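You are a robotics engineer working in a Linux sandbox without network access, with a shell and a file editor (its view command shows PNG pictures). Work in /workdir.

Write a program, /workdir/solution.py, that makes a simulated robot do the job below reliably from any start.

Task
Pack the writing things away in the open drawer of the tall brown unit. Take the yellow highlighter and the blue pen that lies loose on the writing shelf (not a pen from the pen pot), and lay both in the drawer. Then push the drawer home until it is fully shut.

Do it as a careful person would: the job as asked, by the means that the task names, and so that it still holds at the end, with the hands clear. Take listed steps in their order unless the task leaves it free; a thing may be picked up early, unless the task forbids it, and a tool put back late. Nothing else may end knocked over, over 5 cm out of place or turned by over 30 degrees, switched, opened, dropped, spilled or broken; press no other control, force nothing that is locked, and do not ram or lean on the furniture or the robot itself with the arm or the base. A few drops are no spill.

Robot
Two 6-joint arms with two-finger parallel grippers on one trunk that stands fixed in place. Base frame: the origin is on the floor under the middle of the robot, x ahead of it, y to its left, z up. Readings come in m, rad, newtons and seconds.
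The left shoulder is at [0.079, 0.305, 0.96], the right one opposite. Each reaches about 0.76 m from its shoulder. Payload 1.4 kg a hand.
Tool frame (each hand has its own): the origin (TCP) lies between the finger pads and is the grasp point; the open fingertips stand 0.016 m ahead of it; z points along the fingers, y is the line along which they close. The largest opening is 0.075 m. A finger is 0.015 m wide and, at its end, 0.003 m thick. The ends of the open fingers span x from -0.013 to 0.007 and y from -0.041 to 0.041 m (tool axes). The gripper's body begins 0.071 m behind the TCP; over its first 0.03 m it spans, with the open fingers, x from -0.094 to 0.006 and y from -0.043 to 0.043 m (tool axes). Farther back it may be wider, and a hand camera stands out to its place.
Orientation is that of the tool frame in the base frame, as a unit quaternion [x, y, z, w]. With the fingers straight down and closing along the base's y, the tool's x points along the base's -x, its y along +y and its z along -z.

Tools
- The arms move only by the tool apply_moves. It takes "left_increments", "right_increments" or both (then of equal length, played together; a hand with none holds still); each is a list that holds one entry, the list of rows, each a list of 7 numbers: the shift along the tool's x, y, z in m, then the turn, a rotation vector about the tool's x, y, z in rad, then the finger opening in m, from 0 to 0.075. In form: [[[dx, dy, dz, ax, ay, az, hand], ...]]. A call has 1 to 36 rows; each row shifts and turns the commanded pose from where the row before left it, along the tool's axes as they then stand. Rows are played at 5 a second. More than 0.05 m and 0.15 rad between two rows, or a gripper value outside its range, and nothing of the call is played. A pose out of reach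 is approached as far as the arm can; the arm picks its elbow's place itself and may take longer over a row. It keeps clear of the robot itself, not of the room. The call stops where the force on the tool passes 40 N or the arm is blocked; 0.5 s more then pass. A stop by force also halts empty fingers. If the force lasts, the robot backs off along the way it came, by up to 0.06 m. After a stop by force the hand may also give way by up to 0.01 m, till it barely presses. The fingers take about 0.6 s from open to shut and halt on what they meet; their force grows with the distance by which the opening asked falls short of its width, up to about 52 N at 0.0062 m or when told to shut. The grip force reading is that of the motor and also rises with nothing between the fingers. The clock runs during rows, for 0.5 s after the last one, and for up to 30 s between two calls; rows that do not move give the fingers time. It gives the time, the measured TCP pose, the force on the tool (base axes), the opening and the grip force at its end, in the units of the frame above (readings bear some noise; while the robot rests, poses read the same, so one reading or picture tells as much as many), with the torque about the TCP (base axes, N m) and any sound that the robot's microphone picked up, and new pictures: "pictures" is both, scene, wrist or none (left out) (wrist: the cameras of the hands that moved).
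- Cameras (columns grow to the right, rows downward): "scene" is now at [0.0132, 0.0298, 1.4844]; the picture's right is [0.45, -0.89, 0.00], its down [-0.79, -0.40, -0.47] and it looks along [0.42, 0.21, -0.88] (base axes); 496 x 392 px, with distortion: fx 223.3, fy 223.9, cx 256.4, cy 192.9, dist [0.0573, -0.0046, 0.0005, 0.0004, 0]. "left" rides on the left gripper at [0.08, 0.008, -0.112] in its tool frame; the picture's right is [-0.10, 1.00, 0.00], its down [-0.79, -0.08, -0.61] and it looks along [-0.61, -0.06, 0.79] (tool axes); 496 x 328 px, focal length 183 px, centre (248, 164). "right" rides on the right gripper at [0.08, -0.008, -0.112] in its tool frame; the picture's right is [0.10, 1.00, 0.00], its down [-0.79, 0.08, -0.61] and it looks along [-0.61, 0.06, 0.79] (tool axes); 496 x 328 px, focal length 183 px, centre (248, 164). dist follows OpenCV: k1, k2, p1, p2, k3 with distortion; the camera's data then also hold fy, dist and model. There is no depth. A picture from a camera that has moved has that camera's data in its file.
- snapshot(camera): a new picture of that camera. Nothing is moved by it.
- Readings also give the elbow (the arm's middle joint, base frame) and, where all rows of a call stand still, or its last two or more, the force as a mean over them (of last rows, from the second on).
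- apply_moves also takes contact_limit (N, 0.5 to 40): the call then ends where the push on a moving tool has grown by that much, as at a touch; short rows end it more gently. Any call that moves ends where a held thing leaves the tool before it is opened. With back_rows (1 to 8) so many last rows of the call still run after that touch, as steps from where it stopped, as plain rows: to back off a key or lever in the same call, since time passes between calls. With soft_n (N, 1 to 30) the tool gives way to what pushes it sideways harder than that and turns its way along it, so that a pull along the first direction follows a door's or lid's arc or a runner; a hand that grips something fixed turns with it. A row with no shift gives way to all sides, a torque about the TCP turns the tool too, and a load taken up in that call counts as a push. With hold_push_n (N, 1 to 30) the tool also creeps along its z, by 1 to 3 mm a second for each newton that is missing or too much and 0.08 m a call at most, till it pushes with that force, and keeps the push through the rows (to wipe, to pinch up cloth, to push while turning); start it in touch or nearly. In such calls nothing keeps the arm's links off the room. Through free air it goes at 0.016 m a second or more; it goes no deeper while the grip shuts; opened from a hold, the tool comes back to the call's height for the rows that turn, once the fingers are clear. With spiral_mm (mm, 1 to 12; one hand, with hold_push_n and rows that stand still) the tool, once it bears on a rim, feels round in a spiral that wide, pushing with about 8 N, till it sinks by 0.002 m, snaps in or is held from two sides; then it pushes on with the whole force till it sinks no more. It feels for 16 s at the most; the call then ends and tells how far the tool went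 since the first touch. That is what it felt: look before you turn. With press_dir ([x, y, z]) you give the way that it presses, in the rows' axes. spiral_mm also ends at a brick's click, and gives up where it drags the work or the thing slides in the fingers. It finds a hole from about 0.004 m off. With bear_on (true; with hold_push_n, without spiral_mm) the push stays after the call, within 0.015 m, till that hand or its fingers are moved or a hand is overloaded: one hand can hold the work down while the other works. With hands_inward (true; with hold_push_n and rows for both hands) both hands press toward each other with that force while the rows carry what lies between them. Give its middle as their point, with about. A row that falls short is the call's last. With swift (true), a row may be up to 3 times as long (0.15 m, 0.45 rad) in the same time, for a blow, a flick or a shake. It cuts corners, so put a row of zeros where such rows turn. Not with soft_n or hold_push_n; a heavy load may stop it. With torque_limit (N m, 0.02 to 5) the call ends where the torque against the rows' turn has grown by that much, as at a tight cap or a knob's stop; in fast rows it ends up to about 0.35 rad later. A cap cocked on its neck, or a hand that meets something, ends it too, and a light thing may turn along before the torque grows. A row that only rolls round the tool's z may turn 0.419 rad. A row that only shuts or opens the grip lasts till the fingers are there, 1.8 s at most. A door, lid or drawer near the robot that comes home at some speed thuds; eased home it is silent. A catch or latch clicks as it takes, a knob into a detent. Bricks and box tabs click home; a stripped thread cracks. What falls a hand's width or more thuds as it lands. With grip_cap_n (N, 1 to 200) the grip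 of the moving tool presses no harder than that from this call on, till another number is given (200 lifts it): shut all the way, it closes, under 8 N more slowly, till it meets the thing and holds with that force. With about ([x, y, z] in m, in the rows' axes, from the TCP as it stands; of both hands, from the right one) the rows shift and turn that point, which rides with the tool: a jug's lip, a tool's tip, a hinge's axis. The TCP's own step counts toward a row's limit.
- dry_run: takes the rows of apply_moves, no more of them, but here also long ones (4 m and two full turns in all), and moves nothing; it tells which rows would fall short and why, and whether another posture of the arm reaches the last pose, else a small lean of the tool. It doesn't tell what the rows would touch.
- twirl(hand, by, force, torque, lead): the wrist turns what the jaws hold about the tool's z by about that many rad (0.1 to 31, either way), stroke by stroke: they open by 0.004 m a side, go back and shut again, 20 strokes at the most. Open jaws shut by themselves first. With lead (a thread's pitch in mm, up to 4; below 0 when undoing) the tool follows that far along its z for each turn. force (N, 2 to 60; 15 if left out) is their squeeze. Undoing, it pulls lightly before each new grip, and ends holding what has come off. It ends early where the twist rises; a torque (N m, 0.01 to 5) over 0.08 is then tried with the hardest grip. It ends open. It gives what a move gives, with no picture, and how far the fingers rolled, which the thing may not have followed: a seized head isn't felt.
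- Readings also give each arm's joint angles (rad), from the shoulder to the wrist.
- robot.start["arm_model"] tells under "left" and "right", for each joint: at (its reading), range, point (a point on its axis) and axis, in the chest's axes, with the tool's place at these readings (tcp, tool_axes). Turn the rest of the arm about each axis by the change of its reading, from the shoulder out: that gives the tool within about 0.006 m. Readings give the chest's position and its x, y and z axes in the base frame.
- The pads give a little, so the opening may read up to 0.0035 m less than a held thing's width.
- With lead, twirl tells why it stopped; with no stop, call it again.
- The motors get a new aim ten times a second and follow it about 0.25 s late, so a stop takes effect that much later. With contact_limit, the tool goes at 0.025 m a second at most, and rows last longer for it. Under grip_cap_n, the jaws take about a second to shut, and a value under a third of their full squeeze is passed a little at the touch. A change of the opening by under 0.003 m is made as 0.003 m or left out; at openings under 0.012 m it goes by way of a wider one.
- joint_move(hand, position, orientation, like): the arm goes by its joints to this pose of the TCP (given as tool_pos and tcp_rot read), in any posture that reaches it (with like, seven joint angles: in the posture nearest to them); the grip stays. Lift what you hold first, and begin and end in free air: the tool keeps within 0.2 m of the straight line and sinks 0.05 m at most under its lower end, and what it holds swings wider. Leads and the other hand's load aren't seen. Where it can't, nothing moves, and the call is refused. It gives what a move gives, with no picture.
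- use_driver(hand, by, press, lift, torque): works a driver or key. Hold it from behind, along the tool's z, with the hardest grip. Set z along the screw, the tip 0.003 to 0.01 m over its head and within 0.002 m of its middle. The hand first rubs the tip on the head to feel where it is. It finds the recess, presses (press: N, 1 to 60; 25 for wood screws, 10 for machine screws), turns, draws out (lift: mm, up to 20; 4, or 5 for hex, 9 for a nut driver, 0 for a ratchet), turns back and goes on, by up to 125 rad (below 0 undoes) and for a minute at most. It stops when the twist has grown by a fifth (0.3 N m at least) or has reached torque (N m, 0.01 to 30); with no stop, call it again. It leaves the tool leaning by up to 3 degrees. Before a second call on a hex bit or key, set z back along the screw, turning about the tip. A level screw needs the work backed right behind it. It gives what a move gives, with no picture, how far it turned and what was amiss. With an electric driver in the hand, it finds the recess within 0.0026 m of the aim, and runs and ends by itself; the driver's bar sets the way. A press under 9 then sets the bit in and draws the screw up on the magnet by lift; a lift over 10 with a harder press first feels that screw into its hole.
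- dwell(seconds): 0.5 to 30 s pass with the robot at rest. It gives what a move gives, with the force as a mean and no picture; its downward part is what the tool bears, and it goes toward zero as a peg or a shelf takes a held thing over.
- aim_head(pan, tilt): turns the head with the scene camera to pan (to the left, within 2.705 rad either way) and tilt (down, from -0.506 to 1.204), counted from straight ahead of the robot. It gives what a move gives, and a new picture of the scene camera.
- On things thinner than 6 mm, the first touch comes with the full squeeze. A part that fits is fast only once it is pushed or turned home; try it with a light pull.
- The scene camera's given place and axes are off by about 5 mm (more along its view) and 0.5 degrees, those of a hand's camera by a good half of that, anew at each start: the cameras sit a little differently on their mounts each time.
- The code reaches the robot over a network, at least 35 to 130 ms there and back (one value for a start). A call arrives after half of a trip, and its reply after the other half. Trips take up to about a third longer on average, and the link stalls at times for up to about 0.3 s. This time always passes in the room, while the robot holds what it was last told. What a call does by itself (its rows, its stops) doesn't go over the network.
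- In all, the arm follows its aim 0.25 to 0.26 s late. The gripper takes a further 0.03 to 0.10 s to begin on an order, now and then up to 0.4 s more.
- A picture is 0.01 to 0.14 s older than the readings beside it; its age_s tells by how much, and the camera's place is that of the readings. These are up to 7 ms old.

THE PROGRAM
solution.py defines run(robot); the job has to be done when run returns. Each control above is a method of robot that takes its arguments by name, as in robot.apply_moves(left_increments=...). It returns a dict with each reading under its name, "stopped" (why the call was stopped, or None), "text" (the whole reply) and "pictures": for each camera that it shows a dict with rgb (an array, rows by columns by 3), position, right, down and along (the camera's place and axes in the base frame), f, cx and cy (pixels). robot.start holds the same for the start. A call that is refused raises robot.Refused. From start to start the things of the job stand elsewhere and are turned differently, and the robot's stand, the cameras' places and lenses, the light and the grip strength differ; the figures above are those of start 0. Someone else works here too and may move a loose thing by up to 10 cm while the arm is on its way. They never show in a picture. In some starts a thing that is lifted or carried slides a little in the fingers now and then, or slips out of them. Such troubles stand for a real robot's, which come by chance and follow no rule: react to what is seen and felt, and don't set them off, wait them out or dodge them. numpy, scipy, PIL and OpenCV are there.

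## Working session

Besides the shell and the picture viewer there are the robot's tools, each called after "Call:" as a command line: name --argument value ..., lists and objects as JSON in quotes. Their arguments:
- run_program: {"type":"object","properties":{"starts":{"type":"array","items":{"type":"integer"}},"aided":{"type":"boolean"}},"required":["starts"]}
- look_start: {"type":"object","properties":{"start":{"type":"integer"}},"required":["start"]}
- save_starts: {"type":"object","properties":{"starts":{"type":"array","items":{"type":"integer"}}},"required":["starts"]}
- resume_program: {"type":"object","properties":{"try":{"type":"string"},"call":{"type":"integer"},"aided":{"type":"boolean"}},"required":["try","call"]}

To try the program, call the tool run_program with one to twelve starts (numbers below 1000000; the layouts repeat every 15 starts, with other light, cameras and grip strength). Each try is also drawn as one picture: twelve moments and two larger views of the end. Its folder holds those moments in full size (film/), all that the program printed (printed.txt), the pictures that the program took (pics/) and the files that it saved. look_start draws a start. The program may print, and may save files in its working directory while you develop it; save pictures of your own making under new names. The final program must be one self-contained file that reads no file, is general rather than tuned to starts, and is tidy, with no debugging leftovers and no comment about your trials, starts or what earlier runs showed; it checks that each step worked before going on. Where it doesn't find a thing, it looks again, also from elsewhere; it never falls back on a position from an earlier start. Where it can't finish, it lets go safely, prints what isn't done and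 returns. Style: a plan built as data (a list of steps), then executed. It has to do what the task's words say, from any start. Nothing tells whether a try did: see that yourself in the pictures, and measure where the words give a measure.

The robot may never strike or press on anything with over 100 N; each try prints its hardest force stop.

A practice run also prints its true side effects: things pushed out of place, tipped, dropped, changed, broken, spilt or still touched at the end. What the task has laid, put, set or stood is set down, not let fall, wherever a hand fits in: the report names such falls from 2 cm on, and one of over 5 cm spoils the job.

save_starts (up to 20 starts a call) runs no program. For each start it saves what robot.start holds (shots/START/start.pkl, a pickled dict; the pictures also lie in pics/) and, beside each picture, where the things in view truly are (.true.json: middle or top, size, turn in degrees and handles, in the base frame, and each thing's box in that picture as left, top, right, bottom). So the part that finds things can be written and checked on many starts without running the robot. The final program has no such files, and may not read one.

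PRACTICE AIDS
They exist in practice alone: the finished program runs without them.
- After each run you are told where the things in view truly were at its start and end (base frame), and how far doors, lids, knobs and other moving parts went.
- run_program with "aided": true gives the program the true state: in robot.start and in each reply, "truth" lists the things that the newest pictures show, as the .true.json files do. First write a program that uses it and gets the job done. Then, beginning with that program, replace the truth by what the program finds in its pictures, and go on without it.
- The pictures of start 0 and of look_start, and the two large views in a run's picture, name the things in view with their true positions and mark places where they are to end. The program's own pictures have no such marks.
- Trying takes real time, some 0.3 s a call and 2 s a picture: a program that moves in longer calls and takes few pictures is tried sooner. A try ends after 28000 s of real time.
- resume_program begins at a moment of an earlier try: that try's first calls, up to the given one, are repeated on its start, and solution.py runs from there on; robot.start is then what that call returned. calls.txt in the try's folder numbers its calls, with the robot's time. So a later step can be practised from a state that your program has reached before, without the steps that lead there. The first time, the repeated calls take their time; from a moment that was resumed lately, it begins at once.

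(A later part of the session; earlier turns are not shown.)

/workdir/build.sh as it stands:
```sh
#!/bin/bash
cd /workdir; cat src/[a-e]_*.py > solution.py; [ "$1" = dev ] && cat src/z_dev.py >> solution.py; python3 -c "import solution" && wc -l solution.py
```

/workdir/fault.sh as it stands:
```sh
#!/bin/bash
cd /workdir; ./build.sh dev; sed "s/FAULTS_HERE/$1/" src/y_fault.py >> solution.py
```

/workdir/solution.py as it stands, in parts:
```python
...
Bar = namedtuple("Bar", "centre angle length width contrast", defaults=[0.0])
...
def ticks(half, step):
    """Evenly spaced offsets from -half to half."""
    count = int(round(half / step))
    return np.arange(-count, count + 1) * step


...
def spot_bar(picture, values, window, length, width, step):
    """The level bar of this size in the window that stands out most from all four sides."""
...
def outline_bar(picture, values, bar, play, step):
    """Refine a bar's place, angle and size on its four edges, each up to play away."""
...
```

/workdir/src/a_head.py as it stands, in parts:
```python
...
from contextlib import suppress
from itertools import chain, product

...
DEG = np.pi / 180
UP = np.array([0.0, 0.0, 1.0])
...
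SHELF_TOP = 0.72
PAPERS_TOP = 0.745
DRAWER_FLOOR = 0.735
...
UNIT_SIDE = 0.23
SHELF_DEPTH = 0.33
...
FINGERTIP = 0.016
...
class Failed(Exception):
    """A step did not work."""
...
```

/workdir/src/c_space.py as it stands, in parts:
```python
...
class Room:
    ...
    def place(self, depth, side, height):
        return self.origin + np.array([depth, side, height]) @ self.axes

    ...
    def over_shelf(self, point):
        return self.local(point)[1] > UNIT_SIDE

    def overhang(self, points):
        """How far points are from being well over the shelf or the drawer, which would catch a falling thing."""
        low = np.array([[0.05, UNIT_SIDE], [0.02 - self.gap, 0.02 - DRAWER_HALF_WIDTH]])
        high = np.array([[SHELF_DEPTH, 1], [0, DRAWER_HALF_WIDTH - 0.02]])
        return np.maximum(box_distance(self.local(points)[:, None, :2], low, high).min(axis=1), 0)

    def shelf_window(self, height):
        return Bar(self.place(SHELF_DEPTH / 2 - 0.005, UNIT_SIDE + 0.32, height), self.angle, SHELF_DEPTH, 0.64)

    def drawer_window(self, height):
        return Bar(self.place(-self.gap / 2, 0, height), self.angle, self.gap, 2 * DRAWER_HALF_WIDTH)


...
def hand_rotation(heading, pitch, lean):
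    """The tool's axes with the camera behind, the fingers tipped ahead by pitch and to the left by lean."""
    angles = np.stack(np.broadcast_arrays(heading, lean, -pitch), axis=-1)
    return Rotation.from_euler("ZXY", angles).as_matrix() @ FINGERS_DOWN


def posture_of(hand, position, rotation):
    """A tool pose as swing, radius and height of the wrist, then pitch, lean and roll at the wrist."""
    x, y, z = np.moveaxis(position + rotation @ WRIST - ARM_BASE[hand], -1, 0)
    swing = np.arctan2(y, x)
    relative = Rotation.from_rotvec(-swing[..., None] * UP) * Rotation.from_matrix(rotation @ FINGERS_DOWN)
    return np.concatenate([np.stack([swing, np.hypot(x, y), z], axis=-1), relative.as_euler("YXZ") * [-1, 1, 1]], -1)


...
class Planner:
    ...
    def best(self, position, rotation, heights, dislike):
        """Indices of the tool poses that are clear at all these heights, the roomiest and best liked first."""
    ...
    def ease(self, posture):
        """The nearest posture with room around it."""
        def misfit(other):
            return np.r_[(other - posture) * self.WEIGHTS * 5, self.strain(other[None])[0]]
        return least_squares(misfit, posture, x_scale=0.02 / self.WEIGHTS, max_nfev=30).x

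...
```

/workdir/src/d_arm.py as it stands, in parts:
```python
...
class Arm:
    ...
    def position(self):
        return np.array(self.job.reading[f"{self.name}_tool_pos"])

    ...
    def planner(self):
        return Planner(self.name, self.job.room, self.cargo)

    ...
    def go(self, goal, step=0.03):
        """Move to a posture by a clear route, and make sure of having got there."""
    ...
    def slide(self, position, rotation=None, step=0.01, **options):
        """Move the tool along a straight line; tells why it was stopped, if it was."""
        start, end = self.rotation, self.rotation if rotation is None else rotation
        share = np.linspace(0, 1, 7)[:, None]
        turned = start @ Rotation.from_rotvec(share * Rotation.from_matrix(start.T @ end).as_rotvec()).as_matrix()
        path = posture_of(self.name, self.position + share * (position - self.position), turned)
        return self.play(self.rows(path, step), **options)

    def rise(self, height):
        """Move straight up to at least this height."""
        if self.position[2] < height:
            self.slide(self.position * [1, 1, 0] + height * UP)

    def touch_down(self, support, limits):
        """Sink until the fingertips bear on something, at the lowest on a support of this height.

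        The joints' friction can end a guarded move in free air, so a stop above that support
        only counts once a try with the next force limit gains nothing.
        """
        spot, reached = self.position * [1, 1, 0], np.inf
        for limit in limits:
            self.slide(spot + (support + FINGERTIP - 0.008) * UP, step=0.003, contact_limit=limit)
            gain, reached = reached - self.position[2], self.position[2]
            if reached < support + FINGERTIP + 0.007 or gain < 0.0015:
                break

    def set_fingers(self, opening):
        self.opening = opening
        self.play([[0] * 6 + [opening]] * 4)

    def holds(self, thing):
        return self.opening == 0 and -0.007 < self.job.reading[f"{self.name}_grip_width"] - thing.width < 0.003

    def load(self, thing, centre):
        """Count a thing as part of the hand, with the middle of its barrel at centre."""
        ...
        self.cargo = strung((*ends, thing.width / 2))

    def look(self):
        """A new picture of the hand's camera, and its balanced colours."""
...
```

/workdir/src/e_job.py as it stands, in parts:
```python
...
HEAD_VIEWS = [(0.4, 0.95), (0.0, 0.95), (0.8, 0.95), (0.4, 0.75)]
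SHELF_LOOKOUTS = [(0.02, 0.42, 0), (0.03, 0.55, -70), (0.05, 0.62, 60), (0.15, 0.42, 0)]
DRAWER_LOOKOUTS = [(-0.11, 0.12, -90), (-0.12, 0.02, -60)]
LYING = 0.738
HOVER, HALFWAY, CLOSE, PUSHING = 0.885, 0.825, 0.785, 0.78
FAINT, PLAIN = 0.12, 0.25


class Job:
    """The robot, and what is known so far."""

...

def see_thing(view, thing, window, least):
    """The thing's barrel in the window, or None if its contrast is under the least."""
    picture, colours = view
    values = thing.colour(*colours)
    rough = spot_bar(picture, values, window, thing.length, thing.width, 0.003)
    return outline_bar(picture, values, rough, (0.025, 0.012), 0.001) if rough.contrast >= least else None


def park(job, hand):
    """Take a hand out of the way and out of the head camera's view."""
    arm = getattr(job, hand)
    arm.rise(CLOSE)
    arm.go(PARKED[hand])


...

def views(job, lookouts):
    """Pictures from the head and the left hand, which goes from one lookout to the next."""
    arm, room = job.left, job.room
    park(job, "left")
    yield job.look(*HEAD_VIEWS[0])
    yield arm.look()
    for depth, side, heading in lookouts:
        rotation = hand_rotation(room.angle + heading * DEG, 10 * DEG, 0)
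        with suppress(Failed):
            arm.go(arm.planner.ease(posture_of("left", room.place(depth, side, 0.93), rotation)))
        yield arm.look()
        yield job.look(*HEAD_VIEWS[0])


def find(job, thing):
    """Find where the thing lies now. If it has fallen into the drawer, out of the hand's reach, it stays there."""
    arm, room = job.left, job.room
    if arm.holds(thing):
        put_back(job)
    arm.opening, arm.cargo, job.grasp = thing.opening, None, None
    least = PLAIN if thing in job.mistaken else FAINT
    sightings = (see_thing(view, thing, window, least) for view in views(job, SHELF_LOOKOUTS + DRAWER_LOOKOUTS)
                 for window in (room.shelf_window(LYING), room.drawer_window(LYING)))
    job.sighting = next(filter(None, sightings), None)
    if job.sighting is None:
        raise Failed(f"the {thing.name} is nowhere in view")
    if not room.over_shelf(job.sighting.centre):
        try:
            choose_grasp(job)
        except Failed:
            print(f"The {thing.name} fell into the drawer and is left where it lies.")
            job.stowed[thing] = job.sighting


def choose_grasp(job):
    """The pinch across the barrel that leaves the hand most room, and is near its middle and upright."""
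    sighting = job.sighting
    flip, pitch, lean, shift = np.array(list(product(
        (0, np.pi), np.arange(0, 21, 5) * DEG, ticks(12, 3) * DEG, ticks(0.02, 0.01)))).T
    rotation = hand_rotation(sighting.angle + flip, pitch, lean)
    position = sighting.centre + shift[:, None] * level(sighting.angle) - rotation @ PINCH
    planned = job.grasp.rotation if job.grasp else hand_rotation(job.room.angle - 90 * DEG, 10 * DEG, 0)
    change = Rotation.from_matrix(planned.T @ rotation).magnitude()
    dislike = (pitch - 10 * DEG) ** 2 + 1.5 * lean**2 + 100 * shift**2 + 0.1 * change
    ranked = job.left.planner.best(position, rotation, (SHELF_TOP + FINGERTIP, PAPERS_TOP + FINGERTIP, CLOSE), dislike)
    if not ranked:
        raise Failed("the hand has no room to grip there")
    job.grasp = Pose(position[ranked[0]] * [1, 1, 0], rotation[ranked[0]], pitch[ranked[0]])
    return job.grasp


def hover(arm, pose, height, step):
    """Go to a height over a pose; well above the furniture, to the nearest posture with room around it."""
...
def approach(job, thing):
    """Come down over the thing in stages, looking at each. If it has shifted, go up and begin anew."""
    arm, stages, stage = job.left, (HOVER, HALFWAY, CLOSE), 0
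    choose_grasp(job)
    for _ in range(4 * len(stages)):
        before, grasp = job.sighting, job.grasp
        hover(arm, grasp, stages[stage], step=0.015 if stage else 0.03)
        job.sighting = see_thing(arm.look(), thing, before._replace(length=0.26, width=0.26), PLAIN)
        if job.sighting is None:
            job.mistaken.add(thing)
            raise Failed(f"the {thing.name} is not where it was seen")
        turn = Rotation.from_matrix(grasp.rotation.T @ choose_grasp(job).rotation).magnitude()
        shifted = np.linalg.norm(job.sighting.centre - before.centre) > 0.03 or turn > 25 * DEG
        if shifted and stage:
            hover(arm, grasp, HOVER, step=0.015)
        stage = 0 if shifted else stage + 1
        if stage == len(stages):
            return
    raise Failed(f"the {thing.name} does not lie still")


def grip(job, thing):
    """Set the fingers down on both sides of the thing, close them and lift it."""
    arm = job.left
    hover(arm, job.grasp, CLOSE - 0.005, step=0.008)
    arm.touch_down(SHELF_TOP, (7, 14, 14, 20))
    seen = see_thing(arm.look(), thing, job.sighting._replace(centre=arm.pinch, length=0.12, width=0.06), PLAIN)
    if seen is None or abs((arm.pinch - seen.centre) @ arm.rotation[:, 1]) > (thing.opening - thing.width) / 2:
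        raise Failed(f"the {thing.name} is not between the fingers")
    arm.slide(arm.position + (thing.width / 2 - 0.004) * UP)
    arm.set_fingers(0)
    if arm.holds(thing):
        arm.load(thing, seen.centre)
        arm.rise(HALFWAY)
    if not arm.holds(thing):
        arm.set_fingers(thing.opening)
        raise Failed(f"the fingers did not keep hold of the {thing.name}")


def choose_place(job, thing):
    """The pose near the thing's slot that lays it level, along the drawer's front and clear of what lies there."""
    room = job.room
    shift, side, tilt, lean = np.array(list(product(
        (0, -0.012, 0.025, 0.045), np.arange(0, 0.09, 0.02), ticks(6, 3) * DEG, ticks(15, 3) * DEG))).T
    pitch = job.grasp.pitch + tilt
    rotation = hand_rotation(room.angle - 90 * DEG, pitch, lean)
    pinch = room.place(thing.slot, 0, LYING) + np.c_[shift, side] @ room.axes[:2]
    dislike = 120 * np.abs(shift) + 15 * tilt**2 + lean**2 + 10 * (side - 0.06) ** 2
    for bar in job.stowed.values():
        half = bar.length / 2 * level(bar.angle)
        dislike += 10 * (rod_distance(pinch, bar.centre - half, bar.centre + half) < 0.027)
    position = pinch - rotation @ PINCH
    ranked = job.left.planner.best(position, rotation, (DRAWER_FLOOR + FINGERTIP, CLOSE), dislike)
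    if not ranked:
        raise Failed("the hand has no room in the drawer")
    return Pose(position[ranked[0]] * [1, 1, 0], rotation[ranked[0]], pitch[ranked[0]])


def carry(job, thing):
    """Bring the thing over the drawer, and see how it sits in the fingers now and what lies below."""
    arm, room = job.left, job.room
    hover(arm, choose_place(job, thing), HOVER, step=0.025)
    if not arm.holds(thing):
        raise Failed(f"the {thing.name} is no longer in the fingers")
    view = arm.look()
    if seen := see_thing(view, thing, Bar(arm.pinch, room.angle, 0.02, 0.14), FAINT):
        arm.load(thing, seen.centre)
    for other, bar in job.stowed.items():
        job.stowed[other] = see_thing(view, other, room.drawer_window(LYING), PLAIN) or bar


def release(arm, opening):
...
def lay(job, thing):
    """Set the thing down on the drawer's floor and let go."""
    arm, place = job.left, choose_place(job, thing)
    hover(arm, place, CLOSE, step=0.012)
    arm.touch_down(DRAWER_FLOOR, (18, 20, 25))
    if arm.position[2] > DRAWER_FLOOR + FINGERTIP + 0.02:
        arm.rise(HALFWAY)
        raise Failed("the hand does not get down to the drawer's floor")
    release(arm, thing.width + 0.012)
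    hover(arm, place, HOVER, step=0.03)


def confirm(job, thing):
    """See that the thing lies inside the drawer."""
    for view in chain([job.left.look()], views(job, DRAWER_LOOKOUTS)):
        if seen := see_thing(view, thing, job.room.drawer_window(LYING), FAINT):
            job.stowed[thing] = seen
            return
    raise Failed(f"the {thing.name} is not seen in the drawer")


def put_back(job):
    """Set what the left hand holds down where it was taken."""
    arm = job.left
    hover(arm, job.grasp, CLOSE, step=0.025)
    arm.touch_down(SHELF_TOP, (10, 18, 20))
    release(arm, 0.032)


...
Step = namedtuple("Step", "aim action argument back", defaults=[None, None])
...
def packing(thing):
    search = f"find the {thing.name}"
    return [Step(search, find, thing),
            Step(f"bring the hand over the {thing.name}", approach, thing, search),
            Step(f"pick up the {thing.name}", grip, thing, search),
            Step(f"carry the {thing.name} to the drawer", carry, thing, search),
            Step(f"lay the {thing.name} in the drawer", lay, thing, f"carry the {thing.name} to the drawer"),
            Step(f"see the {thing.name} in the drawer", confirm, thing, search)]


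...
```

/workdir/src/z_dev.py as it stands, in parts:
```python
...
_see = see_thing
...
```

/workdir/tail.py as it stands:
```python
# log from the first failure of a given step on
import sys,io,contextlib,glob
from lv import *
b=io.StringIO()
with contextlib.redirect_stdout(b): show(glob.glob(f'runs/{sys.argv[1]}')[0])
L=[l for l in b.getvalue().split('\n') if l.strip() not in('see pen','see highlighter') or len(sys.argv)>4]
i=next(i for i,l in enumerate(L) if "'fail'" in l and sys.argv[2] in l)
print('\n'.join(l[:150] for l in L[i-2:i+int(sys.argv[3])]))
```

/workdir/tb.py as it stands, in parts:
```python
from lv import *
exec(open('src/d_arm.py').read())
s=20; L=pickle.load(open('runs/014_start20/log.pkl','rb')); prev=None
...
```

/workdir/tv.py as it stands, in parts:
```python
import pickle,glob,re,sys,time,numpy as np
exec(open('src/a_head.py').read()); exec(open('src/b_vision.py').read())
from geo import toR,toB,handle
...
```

```bash
cd /workdir && for s in 15 19 23 27 28; do echo "## $s"; python3 lv.py 020_start$s 'pick up|see the' 200 | grep -E '^   see (pen|high)[a-z]* \[-|^== see' | cut -c1-70; done; python3 tail.py 020_start27 'pick up the high' 24; python3 lv.py 020_start28 'pick up the high|carry the high' 12
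```

```text
## 15
   see highlighter [-0.11   0.126  0.749] ang 188 L 0.089 W 0.013 c 0.
== see the highlighter in the drawer
   see highlighter [-0.063  0.032  0.738] ang 134 L 0.112 W 0.017 c 0.
## 19
   see highlighter [-0.081  0.069  0.746] ang 136 L 0.116 W 0.015 c 0.
== see the highlighter in the drawer
   see highlighter [-0.065  0.074  0.738] ang 134 L 0.119 W 0.016 c 0.
## 23
   see highlighter [-0.121  0.087  0.749] ang 123 L 0.119 W 0.015 c 0.
== see the highlighter in the drawer
   see highlighter [-0.075  0.052  0.738] ang 134 L 0.120 W 0.016 c 0.
## 27
   see highlighter [-0.105  0.057  0.746] ang 106 L 0.122 W 0.008 c 0.
   see highlighter [-0.113  0.063  0.746] ang 126 L 0.118 W 0.014 c 0.
== see the highlighter in the drawer
   see highlighter [-0.071  0.041  0.738] ang 132 L 0.106 W 0.017 c 0.
   see pen [-0.137  0.093  0.743] ang 158 L 0.077 W 0.008 c 0.40
== see the pen in the drawer
   see pen [-0.118  0.06   0.738] ang 134 L 0.083 W 0.009 c 0.41
## 28
== see the highlighter in the drawer
   see highlighter [-0.071  0.013  0.738] ang 135 L 0.114 W 0.016 c 0.
   see pen [-0.109  0.062  0.744] ang 150 L 0.076 W 0.008 c 0.44
== see the pen in the drawer
   see pen [-0.111  0.048  0.738] ang 136 L 0.081 W 0.007 c 0.35
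27 l t38 rows 7 [0.149 0.369 0.797] head 50 lean 1 pitch 8 w 0.0000 F [-1.1, -0.4, -0.9]  stopped in row 5 (left hand): the held thing left the tool; 
28 l t40 rows 4 [0.149 0.369 0.797] head 50 lean 1 pitch 8 w 0.0380 F [-0.3, -1.0, -0.6]   
   ('fail', 'pick up the highlighter', 'the fingers did not keep hold of the highlighter')
== find the highlighter
30 l t47 rows 17 [-0.11   0.674  0.959] head 50 lean -0 pitch 1 w 0.0380 F [1.5, 2.9, 0.4]   
   see highlighter [0.144 0.365 0.738] ang 42 L 0.103 W 0.021 c 0.27
== bring the hand over the highlighter
33 l t53 rows 16 [0.136 0.366 0.887] head 42 lean -0 pitch 10 w 0.0380 F [-7.3, -2.2, -1.1]   
   see highlighter [0.154 0.36  0.738] ang 48 L 0.120 W 0.018 c 0.49
36 l t56 rows 6 [0.148 0.361 0.826] head 48 lean 0 pitch 10 w 0.0380 F [-0.4, 0.7, 0.9]   
   see highlighter [0.154 0.363 0.738] ang 48 L 0.122 W 0.018 c 0.51
39 l t58 rows 4 [0.152 0.361 0.787] head 48 lean -0 pitch 10 w 0.0380 F [-0.4, 0.7, 0.9]   
   see highlighter [0.156 0.367 0.738] ang 48 L 0.126 W 0.018 c 0.51
== pick up the highlighter
42 l t60 rows 3 [0.151 0.364 0.78 ] head 48 lean 0 pitch 10 w 0.0380 F [-1.2, -1.4, 1.7]   
43 l t63 rows 18 [0.151 0.364 0.763] head 48 lean 0 pitch 10 w 0.0380 F [-1.1, -1.2, 0.1] 7 stopped in row 9 (left hand): touch; the c 
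44 l t64 rows 12 [0.152 0.363 0.764] head 48 lean -0 pitch 10 w 0.0380 F [-4.0, -1.8, 0.4] 14 stopped in row 2 (left hand): the force on the tool pass
   see highlighter [0.146 0.369 0.755] ang 49 L 0.112 W 0.015 c 0.45
46 l t65 rows 1 [0.15  0.364 0.764] head 48 lean 0 pitch 10 w 0.0380 F [1.8, 0.7, -1.3]   
47 l t66 rows 4 [0.151 0.364 0.764] head 48 lean 0 pitch 10 w 0.0156 F [4.1, 1.3, 0.7]   
48 l t68 rows 7 [0.148 0.365 0.817] head 48 lean 0 pitch 9 w 0.0156 F [-0.1, 0.2, -2.8]   
== carry the highlighter to the drawer
50 l t79 rows 28 [-0.095  0.094  0.89 ] head -47 lean 15 pitch 14 w 0.0306 F [-10.3, 5.8, -1.6]   
51 l t80 rows 3 [-0.095  0.094  0.89 ] head -47 lean 15 pitch 14 w 0.0000 F [-5.6, 3.3, -0.2]   
   ('fail', 'carry the highlighter to the drawer', 'the left arm did not arrive (the held thing left the tool)')
== find the highlighter
== pick up the highlighter
20 l t25 rows 2 [0.147 0.369 0.776] head 44 lean 0 pitch 9 w 0.0384 F [-3.1, -3.7, -0.9]   
21 l t28 rows 16 [0.149 0.369 0.761] head 44 lean 0 pitch 10 w 0.0384 F [0.0, 0.7, 0.1] 7 stopped in row 12 (left hand): touch; the  
22 l t31 rows 12 [0.151 0.369 0.759] head 44 lean 0 pitch 10 w 0.0384 F [-1.3, -0.7, 13.1] 14  
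23 l t34 rows 11 [0.152 0.369 0.758] head 44 lean 0 pitch 10 w 0.0384 F [-0.6, -0.7, 25.1] 14  
   see highlighter [0.144 0.37  0.749] ang 44 L 0.111 W 0.015 c 0.46
25 l t34 rows 1 [0.152 0.369 0.758] head 44 lean 0 pitch 11 w 0.0384 F [-0.3, -0.2, 22.6]   
26 l t36 rows 4 [0.161 0.369 0.758] head 44 lean 0 pitch 13 w 0.0156 F [-1.8, -0.6, 22.1]   
27 l t38 rows 7 [0.152 0.371 0.763] head 44 lean 1 pitch 11 w 0.0156 F [0.7, 0.7, -1.2]   
== carry the highlighter to the drawer
29 l t46 rows 31 [0.073 0.388 0.791] head 6 lean 13 pitch 14 w 0.0000 F [0.5, 0.5, -0.3]  stopped in row 8 (left hand): the held thing left the tool; the commanded pose is now the  
30 l t47 rows 3 [0.073 0.388 0.791] head 6 lean 13 pitch 14 w 0.0000 F [0.4, 0.3, 0.2]   
```

```bash
cd /workdir && cat > sub.py <<'E'
def sub(p,*pairs):
    s=open(p).read()
    for a,b in pairs:
        assert s.count(a)==1,(p,a,s.count(a)); s=s.replace(a,b)
    open(p,'w').write(s)
def cut(p,a,b,new):
    s=open(p).read(); i=s.index(a); j=s.index(b,i+1); open(p,'w').write(s[:i]+new+s[j:])
E
python3 - <<'E'
from sub import *
sub('src/c_space.py',
("""        return Bar(self.place(SHELF_DEPTH / 2 - 0.005, UNIT_SIDE + 0.32, height), self.angle, SHELF_DEPTH, 0.64)
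""","""        \"\"\"The shelf without its back strip, where the pen pot stands.\"\"\"
        return Bar(self.place(0.12, UNIT_SIDE + 0.32, height), self.angle, 0.25, 0.64)
"""))
cut('src/d_arm.py','    def rise(','    def set_fingers(','''    def rise(self, height):
        """Move straight up to about this height, in a second go if the soft joints fall short of it."""
        for _ in range(2):
            if self.position[2] < height - 0.012:
                self.slide(self.position * [1, 1, 0] + height * UP)

    def touch_down(self, support, limits):
        """Sink until the fingertips bear on something, at the lowest on a support of this height.

        The joints' friction can end a guarded move in free air, so a stop above that support
        only counts once a try with the next force limit gains nothing. After a move that
        was not stopped, the way that the tool did not follow is taken back, lest it keep pressing.
        """
        spot, lowest, reached = self.position * [1, 1, 0], support + FINGERTIP - 0.008, np.inf
        for limit in limits:
            stopped = self.slide(spot + lowest * UP, step=0.003, contact_limit=limit)
            gain, reached = reached - self.position[2], self.position[2]
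            if not stopped:
                self.slide(self.position + max(reached - lowest - 0.004, 0) * UP)
            if not stopped or reached < lowest + 0.015 or gain < 0.0015:
                return

''')
cut('src/e_job.py','def see_thing(','def park(','''def see_thing(room, view, thing, window, least):
    """The thing's barrel in the window, or None if its contrast is under the least."""
    picture, (red, green, blue) = view
    values = thing.colour(red, green, blue + (0 if room.over_shelf(window.centre) else DRAWER_WARMTH))
    rough = spot_bar(picture, values, window, thing.length, thing.width, 0.003)
    return outline_bar(picture, values, rough, (0.025, 0.012), 0.001) if rough.contrast >= least else None


''')
cut('src/e_job.py','def views(','def choose_grasp(','''def views(job, lookouts):
    """Pictures from the left hand and the head, each with the least contrast that counts in it.

    The hand looks from where it is, then makes way for the head, then goes from one lookout to the next.
    """
    arm, room = job.left, job.room
    yield arm.look(), PLAIN
    park(job, "left")
    yield job.look(*HEAD_VIEWS[0]), FAINT
    for depth, side, heading in lookouts:
        rotation = hand_rotation(room.angle + heading * DEG, 10 * DEG, 0)
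        with suppress(Failed):
            arm.go(arm.planner.ease(posture_of("left", room.place(depth, side, 0.93), rotation)))
        yield arm.look(), PLAIN
        yield job.look(*HEAD_VIEWS[0]), FAINT


def search(job, thing, windows, lookouts):
    """The first sight of the thing in one of the windows. Once a faint sight has misled, only plain ones count."""
    for view, least in views(job, lookouts):
        for window in windows:
            if seen := see_thing(job.room, view, thing, window, PLAIN if thing in job.mistaken else least):
                return seen
    raise Failed(f"the {thing.name} does not show from any side")


def find(job, thing):
    """Find where the thing lies now. If it has fallen into the drawer, out of the hand's reach, it stays there."""
    arm, room = job.left, job.room
    if arm.holds(thing):
        put_back(job)
    arm.opening, arm.cargo, job.grasp = thing.opening, None, None
    job.sighting = search(job, thing, [room.shelf_window(LYING), room.drawer_window(LYING)],
                          SHELF_LOOKOUTS + DRAWER_LOOKOUTS)
    if not room.over_shelf(job.sighting.centre):
        arm.opening = thing.width + NARROW_PLAY
        try:
            choose_grasp(job)
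        except Failed:
            print(f"The {thing.name} fell into the drawer and is left where it lies.")
            job.stowed[thing] = job.sighting


''')
cut('src/e_job.py','def confirm(','def put_back(','''def confirm(job, thing):
    """See that the thing lies inside the drawer."""
    job.stowed[thing] = search(job, thing, [job.room.drawer_window(LYING)], DRAWER_LOOKOUTS)


''')
cut('src/e_job.py','def grip(','def choose_place(','''def grip(job, thing):
    """Set the fingers down on both sides of the thing, close them and lift it."""
    arm, room, opening = job.left, job.room, job.left.opening
    hover(arm, job.grasp, CLOSE - 0.005, step=0.008)
    arm.touch_down(room.support(arm.position), EMPTY_TOUCH)
    seen = see_thing(room, arm.look(), thing, job.sighting._replace(centre=arm.pinch, length=0.12, width=0.06), PLAIN)
    if seen is None or abs((arm.pinch - seen.centre) @ arm.rotation[:, 1]) > (opening - thing.width) / 2:
        raise Failed(f"the {thing.name} is not between the fingers")
    arm.slide(arm.position + (thing.width / 2 - 0.004) * UP)
    arm.set_fingers(0)
    if arm.holds(thing):
        arm.load(thing, seen.centre)
        arm.rise(HALFWAY)
    if not arm.holds(thing):
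        arm.set_fingers(opening)
        raise Failed(f"the fingers did not keep hold of the {thing.name}")


''')
sub('src/c_space.py',("""    def overhang(self, points):""","""    def support(self, point):
        \"\"\"The height of the lowest surface that a thing can lie on here.\"\"\"
        return SHELF_TOP if self.over_shelf(point) else DRAWER_FLOOR

    def overhang(self, points):"""))
sub('src/e_job.py',
("from_x","from_x") if 0 else ("FAINT, PLAIN = 0.12, 0.25\n","""FAINT, PLAIN = 0.12, 0.25
DRAWER_WARMTH = 0.17
NARROW_PLAY = 0.012
EMPTY_TOUCH, LOADED_TOUCH = (7, 14, 14, 20), (18, 20, 25)
"""),
("""    sighting = job.sighting
    flip, pitch, lean, shift = np.array(list(product(
        (0, np.pi), np.arange(0, 21, 5) * DEG, ticks(12, 3) * DEG, ticks(0.02, 0.01)))).T
""","""    sighting = job.sighting
    leans = ticks(12 if job.room.over_shelf(sighting.centre) else 21, 3) * DEG
    flip, pitch, lean, shift = np.array(list(product((0, np.pi), np.arange(0, 21, 5) * DEG, leans, ticks(0.02, 0.01)))).T
"""),
("    ranked = job.left.planner.best(position, rotation, (SHELF_TOP + FINGERTIP, PAPERS_TOP + FINGERTIP, CLOSE), dislike)\n",
"    heights = job.room.support(sighting.centre) + FINGERTIP, PAPERS_TOP + FINGERTIP, CLOSE\n    ranked = job.left.planner.best(position, rotation, heights, dislike)\n"),
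("job.sighting = see_thing(arm.look()","job.sighting = see_thing(job.room, arm.look()"),
("if seen := see_thing(view, thing, Bar(","if seen := see_thing(room, view, thing, Bar("),
("= see_thing(view, other,","= see_thing(room, view, other,"),
("arm.touch_down(DRAWER_FLOOR, (18, 20, 25))","arm.touch_down(DRAWER_FLOOR, LOADED_TOUCH)"),
("release(arm, thing.width + 0.012)","release(arm, thing.width + NARROW_PLAY)"),
("arm.touch_down(SHELF_TOP, (10, 18, 20))","arm.touch_down(job.room.support(arm.position), LOADED_TOUCH)"),
("""    search = f"find the {thing.name}"
    return [Step(search, find, thing),
            Step(f"bring the hand over the {thing.name}", approach, thing, search),
            Step(f"pick up the {thing.name}", grip, thing, search),
            Step(f"carry the {thing.name} to the drawer", carry, thing, search),
            Step(f"lay the {thing.name} in the drawer", lay, thing, f"carry the {thing.name} to the drawer"),
            Step(f"see the {thing.name} in the drawer", confirm, thing, search)]
""","""    finding, carrying = f"find the {thing.name}", f"carry the {thing.name} to the drawer"
    return [Step(finding, find, thing),
            Step(f"bring the hand over the {thing.name}", approach, thing, finding),
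            Step(f"pick up the {thing.name}", grip, thing, finding),
            Step(carrying, carry, thing, finding),
            Step(f"lay the {thing.name} in the drawer", lay, thing, carrying),
            Step(f"see the {thing.name} in the drawer", confirm, thing, finding)]
"""))
sub('src/a_head.py',("from itertools import chain, product","from itertools import product"))
sub('src/z_dev.py',("def see_thing(view, thing, window, least):\n    r = _see(view,","def see_thing(room, view, thing, window, least):\n    r = _see(room, view,"))
E
./fault.sh "[('carry the high', 0.8), ('carry the pen', 0.88)]"; python3 -m pyflakes solution.py 2>&1 | head
```

```text
901 solution.py
python3.13: No module named pyflakes
```

Call:
run_program --starts '[15,19,23,27,28,16]'

```text
start 15: the program ran to its end; ended at 250 s after 146 calls; force stops 0; side effects: highlighter on the floor; highlighter was let fall 3 cm into its place; picture: runs/021_start15/film.png
truly, at the start (base frame, m): pen middle [0.243, 0.523, 0.725], turned -34.0 degrees; desk unit drawer1 top [0.602, 0.138, 0.733], turned -45.0 degrees; highlighter middle [0.424, 0.481, 0.751], turned 45.0 degrees; desk unit bottom drawer middle [0.563, 0.099, 0.756], slid to 0.2 (shut 0.0, open 0.3); stoneware mug middle [0.34, 0.586, 0.787], turned -30.0 degrees; envelope middle [0.483, 0.511, 0.741], turned 136.0 degrees; envelope middle [0.483, 0.513, 0.742], turned 142.0 degrees; booklet middle [0.481, 0.514, 0.737], turned 136.0 degrees; booklet middle [0.474, 0.515, 0.729], turned 132.0 degrees; envelope middle [0.483, 0.513, 0.732], turned 142.0 degrees; envelope middle [0.48, 0.504, 0.725], turned 139.0 degrees; booklet middle [0.477, 0.52, 0.722], turned 135.0 degrees; envelope middle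 [0.439, 0.116, 0.735], turned -47.0 degrees; envelope middle [0.538, 0.213, 0.733], turned -44.0 degrees; wallet middle [0.453, 0.665, 0.729], turned 55.0 degrees; envelope middle [0.573, -0.021, 0.734], turned -44.0 degrees
truly, at the end (base frame, m): pen middle [0.243, 0.523, 0.725], turned -34.0 degrees; desk unit drawer1 top [0.602, 0.138, 0.733], turned -45.0 degrees; highlighter middle [0.35, 0.223, 0.008], turned 126.0 degrees; desk unit bottom drawer middle [0.563, 0.099, 0.756], slid to 0.2 (shut 0.0, open 0.3); faceted glass middle [0.262, 0.693, 0.782], turned 45.0 degrees; stoneware mug middle [0.34, 0.586, 0.787], turned -30.0 degrees; booklet middle [0.168, 0.832, 0.786], turned -38.0 degrees; booklet middle [0.169, 0.834, 0.782], turned -38.0 degrees; pencil middle [0.379, 0.729, 0.809], turned 106.0 degrees; letter middle [0.17, 0.849, 0.789], its own corners [[0.009, 0.764, 0.789], [0.196, 0.669, 0.789], [0.331, 0.933, 0.786], [0.144, 1.028, 0.785]], 100% lying open; pen middle [0.344, 0.768, 0.795], turned -17.0 degrees; marker pen middle [0.357, 0.75, 0.791], turned 152.0 degrees; pencil middle [0.362, 0.791, 0.809], turned -75.0 degrees; pen middle [0.399, 0.754, 0.795], turned 164.0 degrees; pen pot middle [0.371, 0.76, 0.769], turned 45.0 degrees; letter tray middle [0.163, 0.848, 0.747], turned -45.0 degrees
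truly, parts that move: desk unit bottom drawer slides from 0 (shut) to 300 (open) mm: 200 at the start, 200 to 200 on the way, 200 at the end; desk unit second drawer slides from 0 (shut) to 300 (open) mm: 0 at the start, 0 to 0 on the way, 0 at the end; desk unit top drawer slides from 0 (shut) to 300 (open) mm: 0 at the start, 0 to 0 on the way, 0 at the end
opened at row 24 of 30
Could not carry the highlighter to the drawer: the left arm did not arrive (the held thing left the tool).
Could not find the highlighter: the highlighter does not show from any side.
Could not find the highlighter: the highlighter does not show from any side.
Could not find the highlighter: the highlighter does not show from any side.
Could not find the highlighter: the highlighter does not show from any side.
Not done: find the highlighter; bring the hand over the highlighter; pick up the highlighter; carry the highlighter to the drawer; lay the highlighter in the drawer; see the highlighter in the drawer; find the pen; bring the hand over the pen; pick up the pen; carry the pen to the drawer; lay the pen in the drawer; see the pen in the drawer; take the left hand away; push the drawer home; take the right hand away; see that the drawer is shut.

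start 19: the program ran to its end; ended at 246 s after 143 calls; force stops 0; side effects: highlighter on the floor; highlighter was dropped, not set down; picture: runs/021_start19/film.png
truly, at the start (base frame, m): pen middle [0.216, 0.401, 0.725], turned -37.0 degrees; desk unit drawer1 top [0.567, 0.032, 0.733], turned -45.0 degrees; highlighter middle [0.389, 0.375, 0.751], turned 45.0 degrees; desk unit bottom drawer middle [0.527, -0.008, 0.756], slid to 0.2 (shut 0.0, open 0.3); envelope middle [0.404, 0.01, 0.735], turned -47.0 degrees; stoneware mug middle [0.304, 0.479, 0.787], turned -30.0 degrees; envelope middle [0.448, 0.405, 0.741], turned 136.0 degrees; envelope middle [0.448, 0.407, 0.742], turned 142.0 degrees; booklet middle [0.446, 0.408, 0.737], turned 136.0 degrees; booklet middle [0.439, 0.409, 0.729], turned 132.0 degrees; envelope middle [0.445, 0.398, 0.725], turned 139.0 degrees; envelope middle [0.448, 0.407, 0.732], turned 142.0 degrees; envelope middle [0.503, 0.107, 0.733], turned -44.0 degrees; booklet middle [0.442, 0.413, 0.722], turned 135.0 degrees; envelope middle [0.537, -0.127, 0.734], turned -44.0 degrees; envelope middle [0.54, -0.124, 0.733], turned -47.0 degrees
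truly, at the end (base frame, m): pen middle [0.216, 0.401, 0.725], turned -37.0 degrees; desk unit drawer1 top [0.567, 0.032, 0.733], turned -45.0 degrees; highlighter middle [0.289, 0.2, 0.008], turned -61.0 degrees; desk unit bottom drawer middle [0.527, -0.008, 0.756], slid to 0.2 (shut 0.0, open 0.3); faceted glass middle [0.226, 0.587, 0.782], turned 45.0 degrees; stoneware mug middle [0.304, 0.479, 0.787], turned -30.0 degrees; booklet middle [0.132, 0.726, 0.786], turned -38.0 degrees; booklet middle [0.133, 0.728, 0.782], turned -38.0 degrees; letter middle [0.135, 0.742, 0.789], its own corners [[-0.026, 0.658, 0.789], [0.161, 0.562, 0.789], [0.295, 0.827, 0.786], [0.109, 0.922, 0.785]], 100% lying open; pencil middle [0.344, 0.623, 0.809], turned 106.0 degrees; pen middle [0.308, 0.662, 0.795], turned -17.0 degrees; booklet middle [0.124, 0.744, 0.774], turned -45.0 degrees; booklet middle [0.124, 0.738, 0.763], turned -44.0 degrees; marker pen middle [0.322, 0.644, 0.791], turned 152.0 degrees; pencil middle [0.327, 0.685, 0.809], turned -75.0 degrees; booklet middle [0.126, 0.739, 0.745], turned -44.0 degrees
truly, parts that move: desk unit bottom drawer slides from 0 (shut) to 300 (open) mm: 200 at the start, 200 to 200 on the way, 200 at the end; desk unit second drawer slides from 0 (shut) to 300 (open) mm: 0 at the start, 0 to 0 on the way, 0 at the end; desk unit top drawer slides from 0 (shut) to 300 (open) mm: 0 at the start, 0 to 0 on the way, 0 at the end
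opened at row 24 of 31
Could not carry the highlighter to the drawer: the left arm did not arrive (the held thing left the tool).
Could not find the highlighter: the highlighter does not show from any side.
Could not find the highlighter: the highlighter does not show from any side.
Could not find the highlighter: the highlighter does not show from any side.
Could not find the highlighter: the highlighter does not show from any side.
Not done: find the highlighter; bring the hand over the highlighter; pick up the highlighter; carry the highlighter to the drawer; lay the highlighter in the drawer; see the highlighter in the drawer; find the pen; bring the hand over the pen; pick up the pen; carry the pen to the drawer; lay the pen in the drawer; see the pen in the drawer; take the left hand away; push the drawer home; take the right hand away; see that the drawer is shut.

start 23: the program ran to its end; ended at 248 s after 143 calls; force stops 0; side effects: highlighter on the floor; highlighter was dropped, not set down; highlighter was let fall 84 cm into its place; picture: runs/021_start23/film.png
truly, at the start (base frame, m): pen middle [0.13, 0.487, 0.725], turned 141.0 degrees; desk unit drawer1 top [0.532, 0.068, 0.733], turned -45.0 degrees; highlighter middle [0.354, 0.41, 0.751], turned 45.0 degrees; desk unit bottom drawer middle [0.492, 0.028, 0.756], slid to 0.2 (shut 0.0, open 0.3); faceted glass middle [0.191, 0.622, 0.782], turned 45.0 degrees; booklet middle [0.097, 0.761, 0.786], turned -38.0 degrees; booklet middle [0.098, 0.763, 0.782], turned -38.0 degrees; letter middle [0.099, 0.778, 0.789], its own corners [[-0.062, 0.693, 0.789], [0.125, 0.598, 0.789], [0.26, 0.862, 0.786], [0.073, 0.958, 0.785]], 100% lying open; envelope middle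 [0.369, 0.045, 0.735], turned -47.0 degrees; booklet middle [0.089, 0.78, 0.774], turned -45.0 degrees; booklet middle [0.089, 0.773, 0.763], turned -44.0 degrees; pen middle [0.273, 0.697, 0.795], turned -17.0 degrees; magazine middle [0.089, 0.775, 0.754], turned -47.0 degrees; booklet middle [0.091, 0.774, 0.745], turned -44.0 degrees; pencil middle [0.292, 0.72, 0.809], turned -75.0 degrees; marker pen middle [0.287, 0.679, 0.791], turned 152.0 degrees
truly, at the end (base frame, m): desk unit drawer1 top [0.532, 0.068, 0.733], turned -45.0 degrees; desk unit bottom drawer middle [0.492, 0.028, 0.756], slid to 0.2 (shut 0.0, open 0.3); faceted glass middle [0.191, 0.622, 0.782], turned 45.0 degrees; stoneware mug middle [0.269, 0.515, 0.787], turned -30.0 degrees; pencil middle [0.308, 0.659, 0.809], turned 106.0 degrees; pen middle [0.273, 0.697, 0.795], turned -17.0 degrees; booklet middle [0.097, 0.761, 0.786], turned -38.0 degrees; marker pen middle [0.287, 0.679, 0.791], turned 152.0 degrees; letter middle [0.099, 0.778, 0.789], its own corners [[-0.062, 0.693, 0.789], [0.125, 0.598, 0.789], [0.26, 0.862, 0.786], [0.073, 0.958, 0.785]], 100% lying open; pencil middle [0.292, 0.72, 0.809], turned -75.0 degrees; booklet middle [0.089, 0.773, 0.763], turned -44.0 degrees; pen middle [0.328, 0.683, 0.795], turned 164.0 degrees; magazine middle [0.089, 0.775, 0.754], turned -47.0 degrees; pen pot middle [0.3, 0.689, 0.769], turned 45.0 degrees; pen middle [0.321, 0.708, 0.795], turned -134.0 degrees; booklet middle [0.091, 0.774, 0.745], turned -44.0 degrees
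truly, parts that move: desk unit bottom drawer slides from 0 (shut) to 300 (open) mm: 200 at the start, 200 to 200 on the way, 200 at the end; desk unit second drawer slides from 0 (shut) to 300 (open) mm: 0 at the start, 0 to 0 on the way, 0 at the end; desk unit top drawer slides from 0 (shut) to 300 (open) mm: 0 at the start, 0 to 0 on the way, 0 at the end
opened at row 25 of 32
Could not carry the highlighter to the drawer: the left arm did not arrive (the held thing left the tool).
Could not find the highlighter: the highlighter does not show from any side.
Could not find the highlighter: the highlighter does not show from any side.
Could not find the highlighter: the highlighter does not show from any side.
Could not find the highlighter: the highlighter does not show from any side.
Not done: find the highlighter; bring the hand over the highlighter; pick up the highlighter; carry the highlighter to the drawer; lay the highlighter in the drawer; see the highlighter in the drawer; find the pen; bring the hand over the pen; pick up the pen; carry the pen to the drawer; lay the pen in the drawer; see the pen in the drawer; take the left hand away; push the drawer home; take the right hand away; see that the drawer is shut.

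start 27: the program ran to its end; ended at 254 s after 148 calls; force stops 0; side effects: highlighter on the floor; highlighter was dropped, not set down; highlighter was let fall 86 cm into its place; picture: runs/021_start27/film.png
truly, at the start (base frame, m): pen middle [0.32, 0.526, 0.725], turned -37.0 degrees; desk unit drawer1 top [0.673, 0.138, 0.733], turned -45.0 degrees; highlighter middle [0.495, 0.481, 0.751], turned 45.0 degrees; desk unit bottom drawer middle [0.633, 0.099, 0.756], slid to 0.2 (shut 0.0, open 0.3); envelope middle [0.51, 0.116, 0.735], turned -47.0 degrees; stoneware mug middle [0.411, 0.586, 0.787], turned -30.0 degrees; envelope middle [0.554, 0.511, 0.741], turned 136.0 degrees; envelope middle [0.554, 0.513, 0.742], turned 142.0 degrees; booklet middle [0.552, 0.514, 0.737], turned 136.0 degrees; booklet middle [0.545, 0.515, 0.729], turned 132.0 degrees; envelope middle [0.551, 0.504, 0.725], turned 139.0 degrees; envelope middle [0.609, 0.213, 0.733], turned -44.0 degrees; envelope middle [0.554, 0.513, 0.732], turned 142.0 degrees; booklet middle [0.548, 0.519, 0.722], turned 135.0 degrees; envelope middle [0.644, -0.021, 0.734], turned -44.0 degrees; crumpled wrapper middle [0.678, 0.158, 1.151], turned -45.0 degrees
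truly, at the end (base frame, m): pen middle [0.32, 0.526, 0.725], turned -37.0 degrees; desk unit drawer1 top [0.673, 0.138, 0.733], turned -45.0 degrees; highlighter middle [0.44, 0.247, 0.008], turned -57.0 degrees; desk unit bottom drawer middle [0.633, 0.099, 0.756], slid to 0.2 (shut 0.0, open 0.3); faceted glass middle [0.332, 0.693, 0.782], turned 45.0 degrees; stoneware mug middle [0.411, 0.586, 0.787], turned -30.0 degrees; booklet middle [0.239, 0.832, 0.786], turned -38.0 degrees; booklet middle [0.239, 0.834, 0.782], turned -38.0 degrees; letter middle [0.241, 0.848, 0.789], its own corners [[0.08, 0.764, 0.789], [0.267, 0.669, 0.789], [0.401, 0.933, 0.786], [0.215, 1.028, 0.785]], 100% lying open; booklet middle [0.23, 0.85, 0.727], turned -47.0 degrees; pen middle [0.414, 0.768, 0.795], turned -17.0 degrees; pencil middle [0.45, 0.729, 0.809], turned 106.0 degrees; marker pen middle [0.428, 0.75, 0.791], turned 152.0 degrees; letter tray middle [0.234, 0.848, 0.747], turned -45.0 degrees
truly, parts that move: desk unit bottom drawer slides from 0 (shut) to 300 (open) mm: 200 at the start, 200 to 200 on the way, 200 at the end; desk unit second drawer slides from 0 (shut) to 300 (open) mm: 0 at the start, 0 to 0 on the way, 0 at the end; desk unit top drawer slides from 0 (shut) to 300 (open) mm: 0 at the start, 0 to 0 on the way, 0 at the end
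Could not bring the hand over the highlighter: the highlighter is not where it was seen.
opened at row 25 of 32
Could not carry the highlighter to the drawer: the left arm did not arrive (the held thing left the tool).
Could not find the highlighter: the highlighter does not show from any side.
Could not find the highlighter: the highlighter does not show from any side.
Could not find the highlighter: the highlighter does not show from any side.
Could not find the highlighter: the highlighter does not show from any side.
Not done: find the highlighter; bring the hand over the highlighter; pick up the highlighter; carry the highlighter to the drawer; lay the highlighter in the drawer; see the highlighter in the drawer; find the pen; bring the hand over the pen; pick up the pen; carry the pen to the drawer; lay the pen in the drawer; see the pen in the drawer; take the left hand away; push the drawer home; take the right hand away; see that the drawer is shut.

start 28: the program ran to its end; ended at 293 s after 146 calls; force stops 0; side effects: pen was dropped, not set down; pen was let fall 12 cm into its place; picture: runs/021_start28/film.png
truly, at the start (base frame, m): pen middle [0.238, 0.584, 0.725], turned -48.0 degrees; desk unit drawer1 top [0.602, 0.209, 0.733], turned -45.0 degrees; highlighter middle [0.424, 0.551, 0.751], turned 45.0 degrees; desk unit bottom drawer middle [0.563, 0.169, 0.756], slid to 0.2 (shut 0.0, open 0.3); envelope middle [0.439, 0.186, 0.735], turned -47.0 degrees; envelope middle [0.538, 0.283, 0.733], turned -44.0 degrees; envelope middle [0.573, 0.05, 0.734], turned -44.0 degrees; envelope middle [0.575, 0.053, 0.733], turned -47.0 degrees; crumpled wrapper middle [0.607, 0.229, 1.151], turned -45.0 degrees;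 stoneware mug middle [0.34, 0.656, 0.787], turned -30.0 degrees; envelope middle [0.483, 0.582, 0.741], turned 136.0 degrees; envelope middle [0.484, 0.584, 0.742], turned 142.0 degrees; envelope middle [0.48, 0.575, 0.725], turned 139.0 degrees; booklet middle [0.481, 0.585, 0.737], turned 136.0 degrees; booklet middle [0.474, 0.586, 0.729], turned 132.0 degrees; envelope middle [0.483, 0.584, 0.732], turned 142.0 degrees
truly, at the end (base frame, m): pen middle [0.651, 0.275, 0.742], turned -45.0 degrees; highlighter middle [0.664, 0.34, 0.741], turned -47.0 degrees; desk unit bottom drawer middle [0.704, 0.311, 0.756], slid to 0.0 (shut 0.0, open 0.3); stoneware mug middle [0.34, 0.656, 0.787], turned -30.0 degrees; faceted glass middle [0.262, 0.764, 0.782], turned 45.0 degrees; pencil middle [0.379, 0.8, 0.809], turned 106.0 degrees; booklet middle [0.168, 0.902, 0.786], turned -38.0 degrees; booklet middle [0.169, 0.904, 0.782], turned -38.0 degrees; pen middle [0.344, 0.839, 0.795], turned -17.0 degrees; marker pen middle [0.357, 0.821, 0.791], turned 152.0 degrees; letter middle [0.17, 0.919, 0.789], its own corners [[0.009, 0.835, 0.789], [0.196, 0.739, 0.789], [0.331, 1.004, 0.786], [0.144, 1.099, 0.785]], 100% lying open; booklet middle [0.16, 0.915, 0.763], turned -44.0 degrees; booklet middle [0.474, 0.586, 0.729], turned 132.0 degrees; grey coat middle [0.474, -0.5, 0.631], its own corners [[0.393, -1.114, 0.46], [1.039, -0.445, 0.538], [0.56, 0.054, 0.495], [-0.119, -0.595, 0.421]], 72% lying open; envelope middle [0.483, 0.582, 0.741], turned 136.0 degrees; envelope middle [0.484, 0.584, 0.742], turned 142.0 degrees
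truly, parts that move: desk unit bottom drawer slides from 0 (shut) to 300 (open) mm: 200 at the start, -0 to 200.1 on the way, 0 at the end; desk unit second drawer slides from 0 (shut) to 300 (open) mm: 0 at the start, 0 to 0 on the way, 0 at the end; desk unit top drawer slides from 0 (shut) to 300 (open) mm: 0 at the start, 0 to 0 on the way, 0 at the end
opened at row 28 of 35
Could not carry the highlighter to the drawer: the left arm did not arrive (the held thing left the tool).
Could not pick up the highlighter: the fingers did not keep hold of the highlighter.
opened at row 22 of 25
Could not carry the pen to the drawer: the left arm did not arrive (the held thing left the tool).
Done: the highlighter and the pen lie in the drawer, and it is shut.

start 16: the program ran to its end; ended at 243 s after 143 calls; force stops 0; side effects: highlighter on the floor; highlighter was dropped, not set down; highlighter was let fall 84 cm into its place; picture: runs/021_start16/film.png
truly, at the start (base frame, m): pen middle [0.216, 0.479, 0.725], turned 147.0 degrees; desk unit drawer1 top [0.602, 0.068, 0.733], turned -45.0 degrees; highlighter middle [0.424, 0.41, 0.751], turned 45.0 degrees; desk unit bottom drawer middle [0.563, 0.028, 0.756], slid to 0.2 (shut 0.0, open 0.3); envelope middle [0.439, 0.045, 0.735], turned -47.0 degrees; envelope middle [0.538, 0.142, 0.733], turned -44.0 degrees; envelope middle [0.573, -0.092, 0.734], turned -44.0 degrees; envelope middle [0.575, -0.089, 0.733], turned -47.0 degrees; crumpled wrapper middle [0.607, 0.087, 1.151], turned -45.0 degrees; stoneware mug middle [0.34, 0.515, 0.787], turned -30.0 degrees; envelope middle [0.483, 0.44, 0.741], turned 136.0 degrees; envelope middle [0.483, 0.443, 0.742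], turned 142.0 degrees; booklet middle [0.481, 0.443, 0.737], turned 136.0 degrees; envelope middle [0.48, 0.433, 0.725], turned 139.0 degrees; booklet middle [0.474, 0.444, 0.729], turned 132.0 degrees; envelope middle [0.483, 0.442, 0.732], turned 142.0 degrees
truly, at the end (base frame, m): pen middle [0.216, 0.479, 0.725], turned 147.0 degrees; desk unit drawer1 top [0.602, 0.068, 0.733], turned -45.0 degrees; highlighter middle [0.4, 0.114, 0.008], turned 124.0 degrees; desk unit bottom drawer middle [0.563, 0.028, 0.756], slid to 0.2 (shut 0.0, open 0.3); faceted glass middle [0.262, 0.622, 0.782], turned 45.0 degrees; stoneware mug middle [0.34, 0.515, 0.787], turned -30.0 degrees; booklet middle [0.168, 0.761, 0.786], turned -38.0 degrees; booklet middle [0.169, 0.763, 0.782], turned -38.0 degrees; letter middle [0.17, 0.778, 0.789], its own corners [[0.009, 0.693, 0.789], [0.196, 0.598, 0.789], [0.331, 0.862, 0.786], [0.144, 0.958, 0.785]], 100% lying open; booklet middle [0.159, 0.773, 0.763], turned -44.0 degrees; pencil middle [0.379, 0.659, 0.809], turned 106.0 degrees; pen middle [0.344, 0.697, 0.795], turned -17.0 degrees; marker pen middle [0.357, 0.679, 0.791], turned 152.0 degrees; magazine middle [0.155, 0.774, 0.736], turned -44.0 degrees; pencil middle [0.362, 0.72, 0.809], turned -75.0 degrees; booklet middle [0.159, 0.779, 0.727], turned -47.0 degrees
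truly, parts that move: desk unit bottom drawer slides from 0 (shut) to 300 (open) mm: 200 at the start, 200 to 200 on the way, 200 at the end; desk unit top drawer slides from 0 (shut) to 300 (open) mm: 0 at the start, 0 to 0 on the way, 0 at the end; desk unit second drawer slides from 0 (shut) to 300 (open) mm: 0 at the start, 0 to 0 on the way, 0 at the end
opened at row 24 of 30
Could not carry the highlighter to the drawer: the left arm did not arrive (the held thing left the tool).
Could not find the highlighter: the highlighter does not show from any side.
Could not find the highlighter: the highlighter does not show from any side.
Could not find the highlighter: the highlighter does not show from any side.
Could not find the highlighter: the highlighter does not show from any side.
Not done: find the highlighter; bring the hand over the highlighter; pick up the highlighter; carry the highlighter to the drawer; lay the highlighter in the drawer; see the highlighter in the drawer; find the pen; bring the hand over the pen; pick up the pen; carry the pen to the drawer; lay the pen in the drawer; see the pen in the drawer; take the left hand away; push the drawer home; take the right hand away; see that the drawer is shut.
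```

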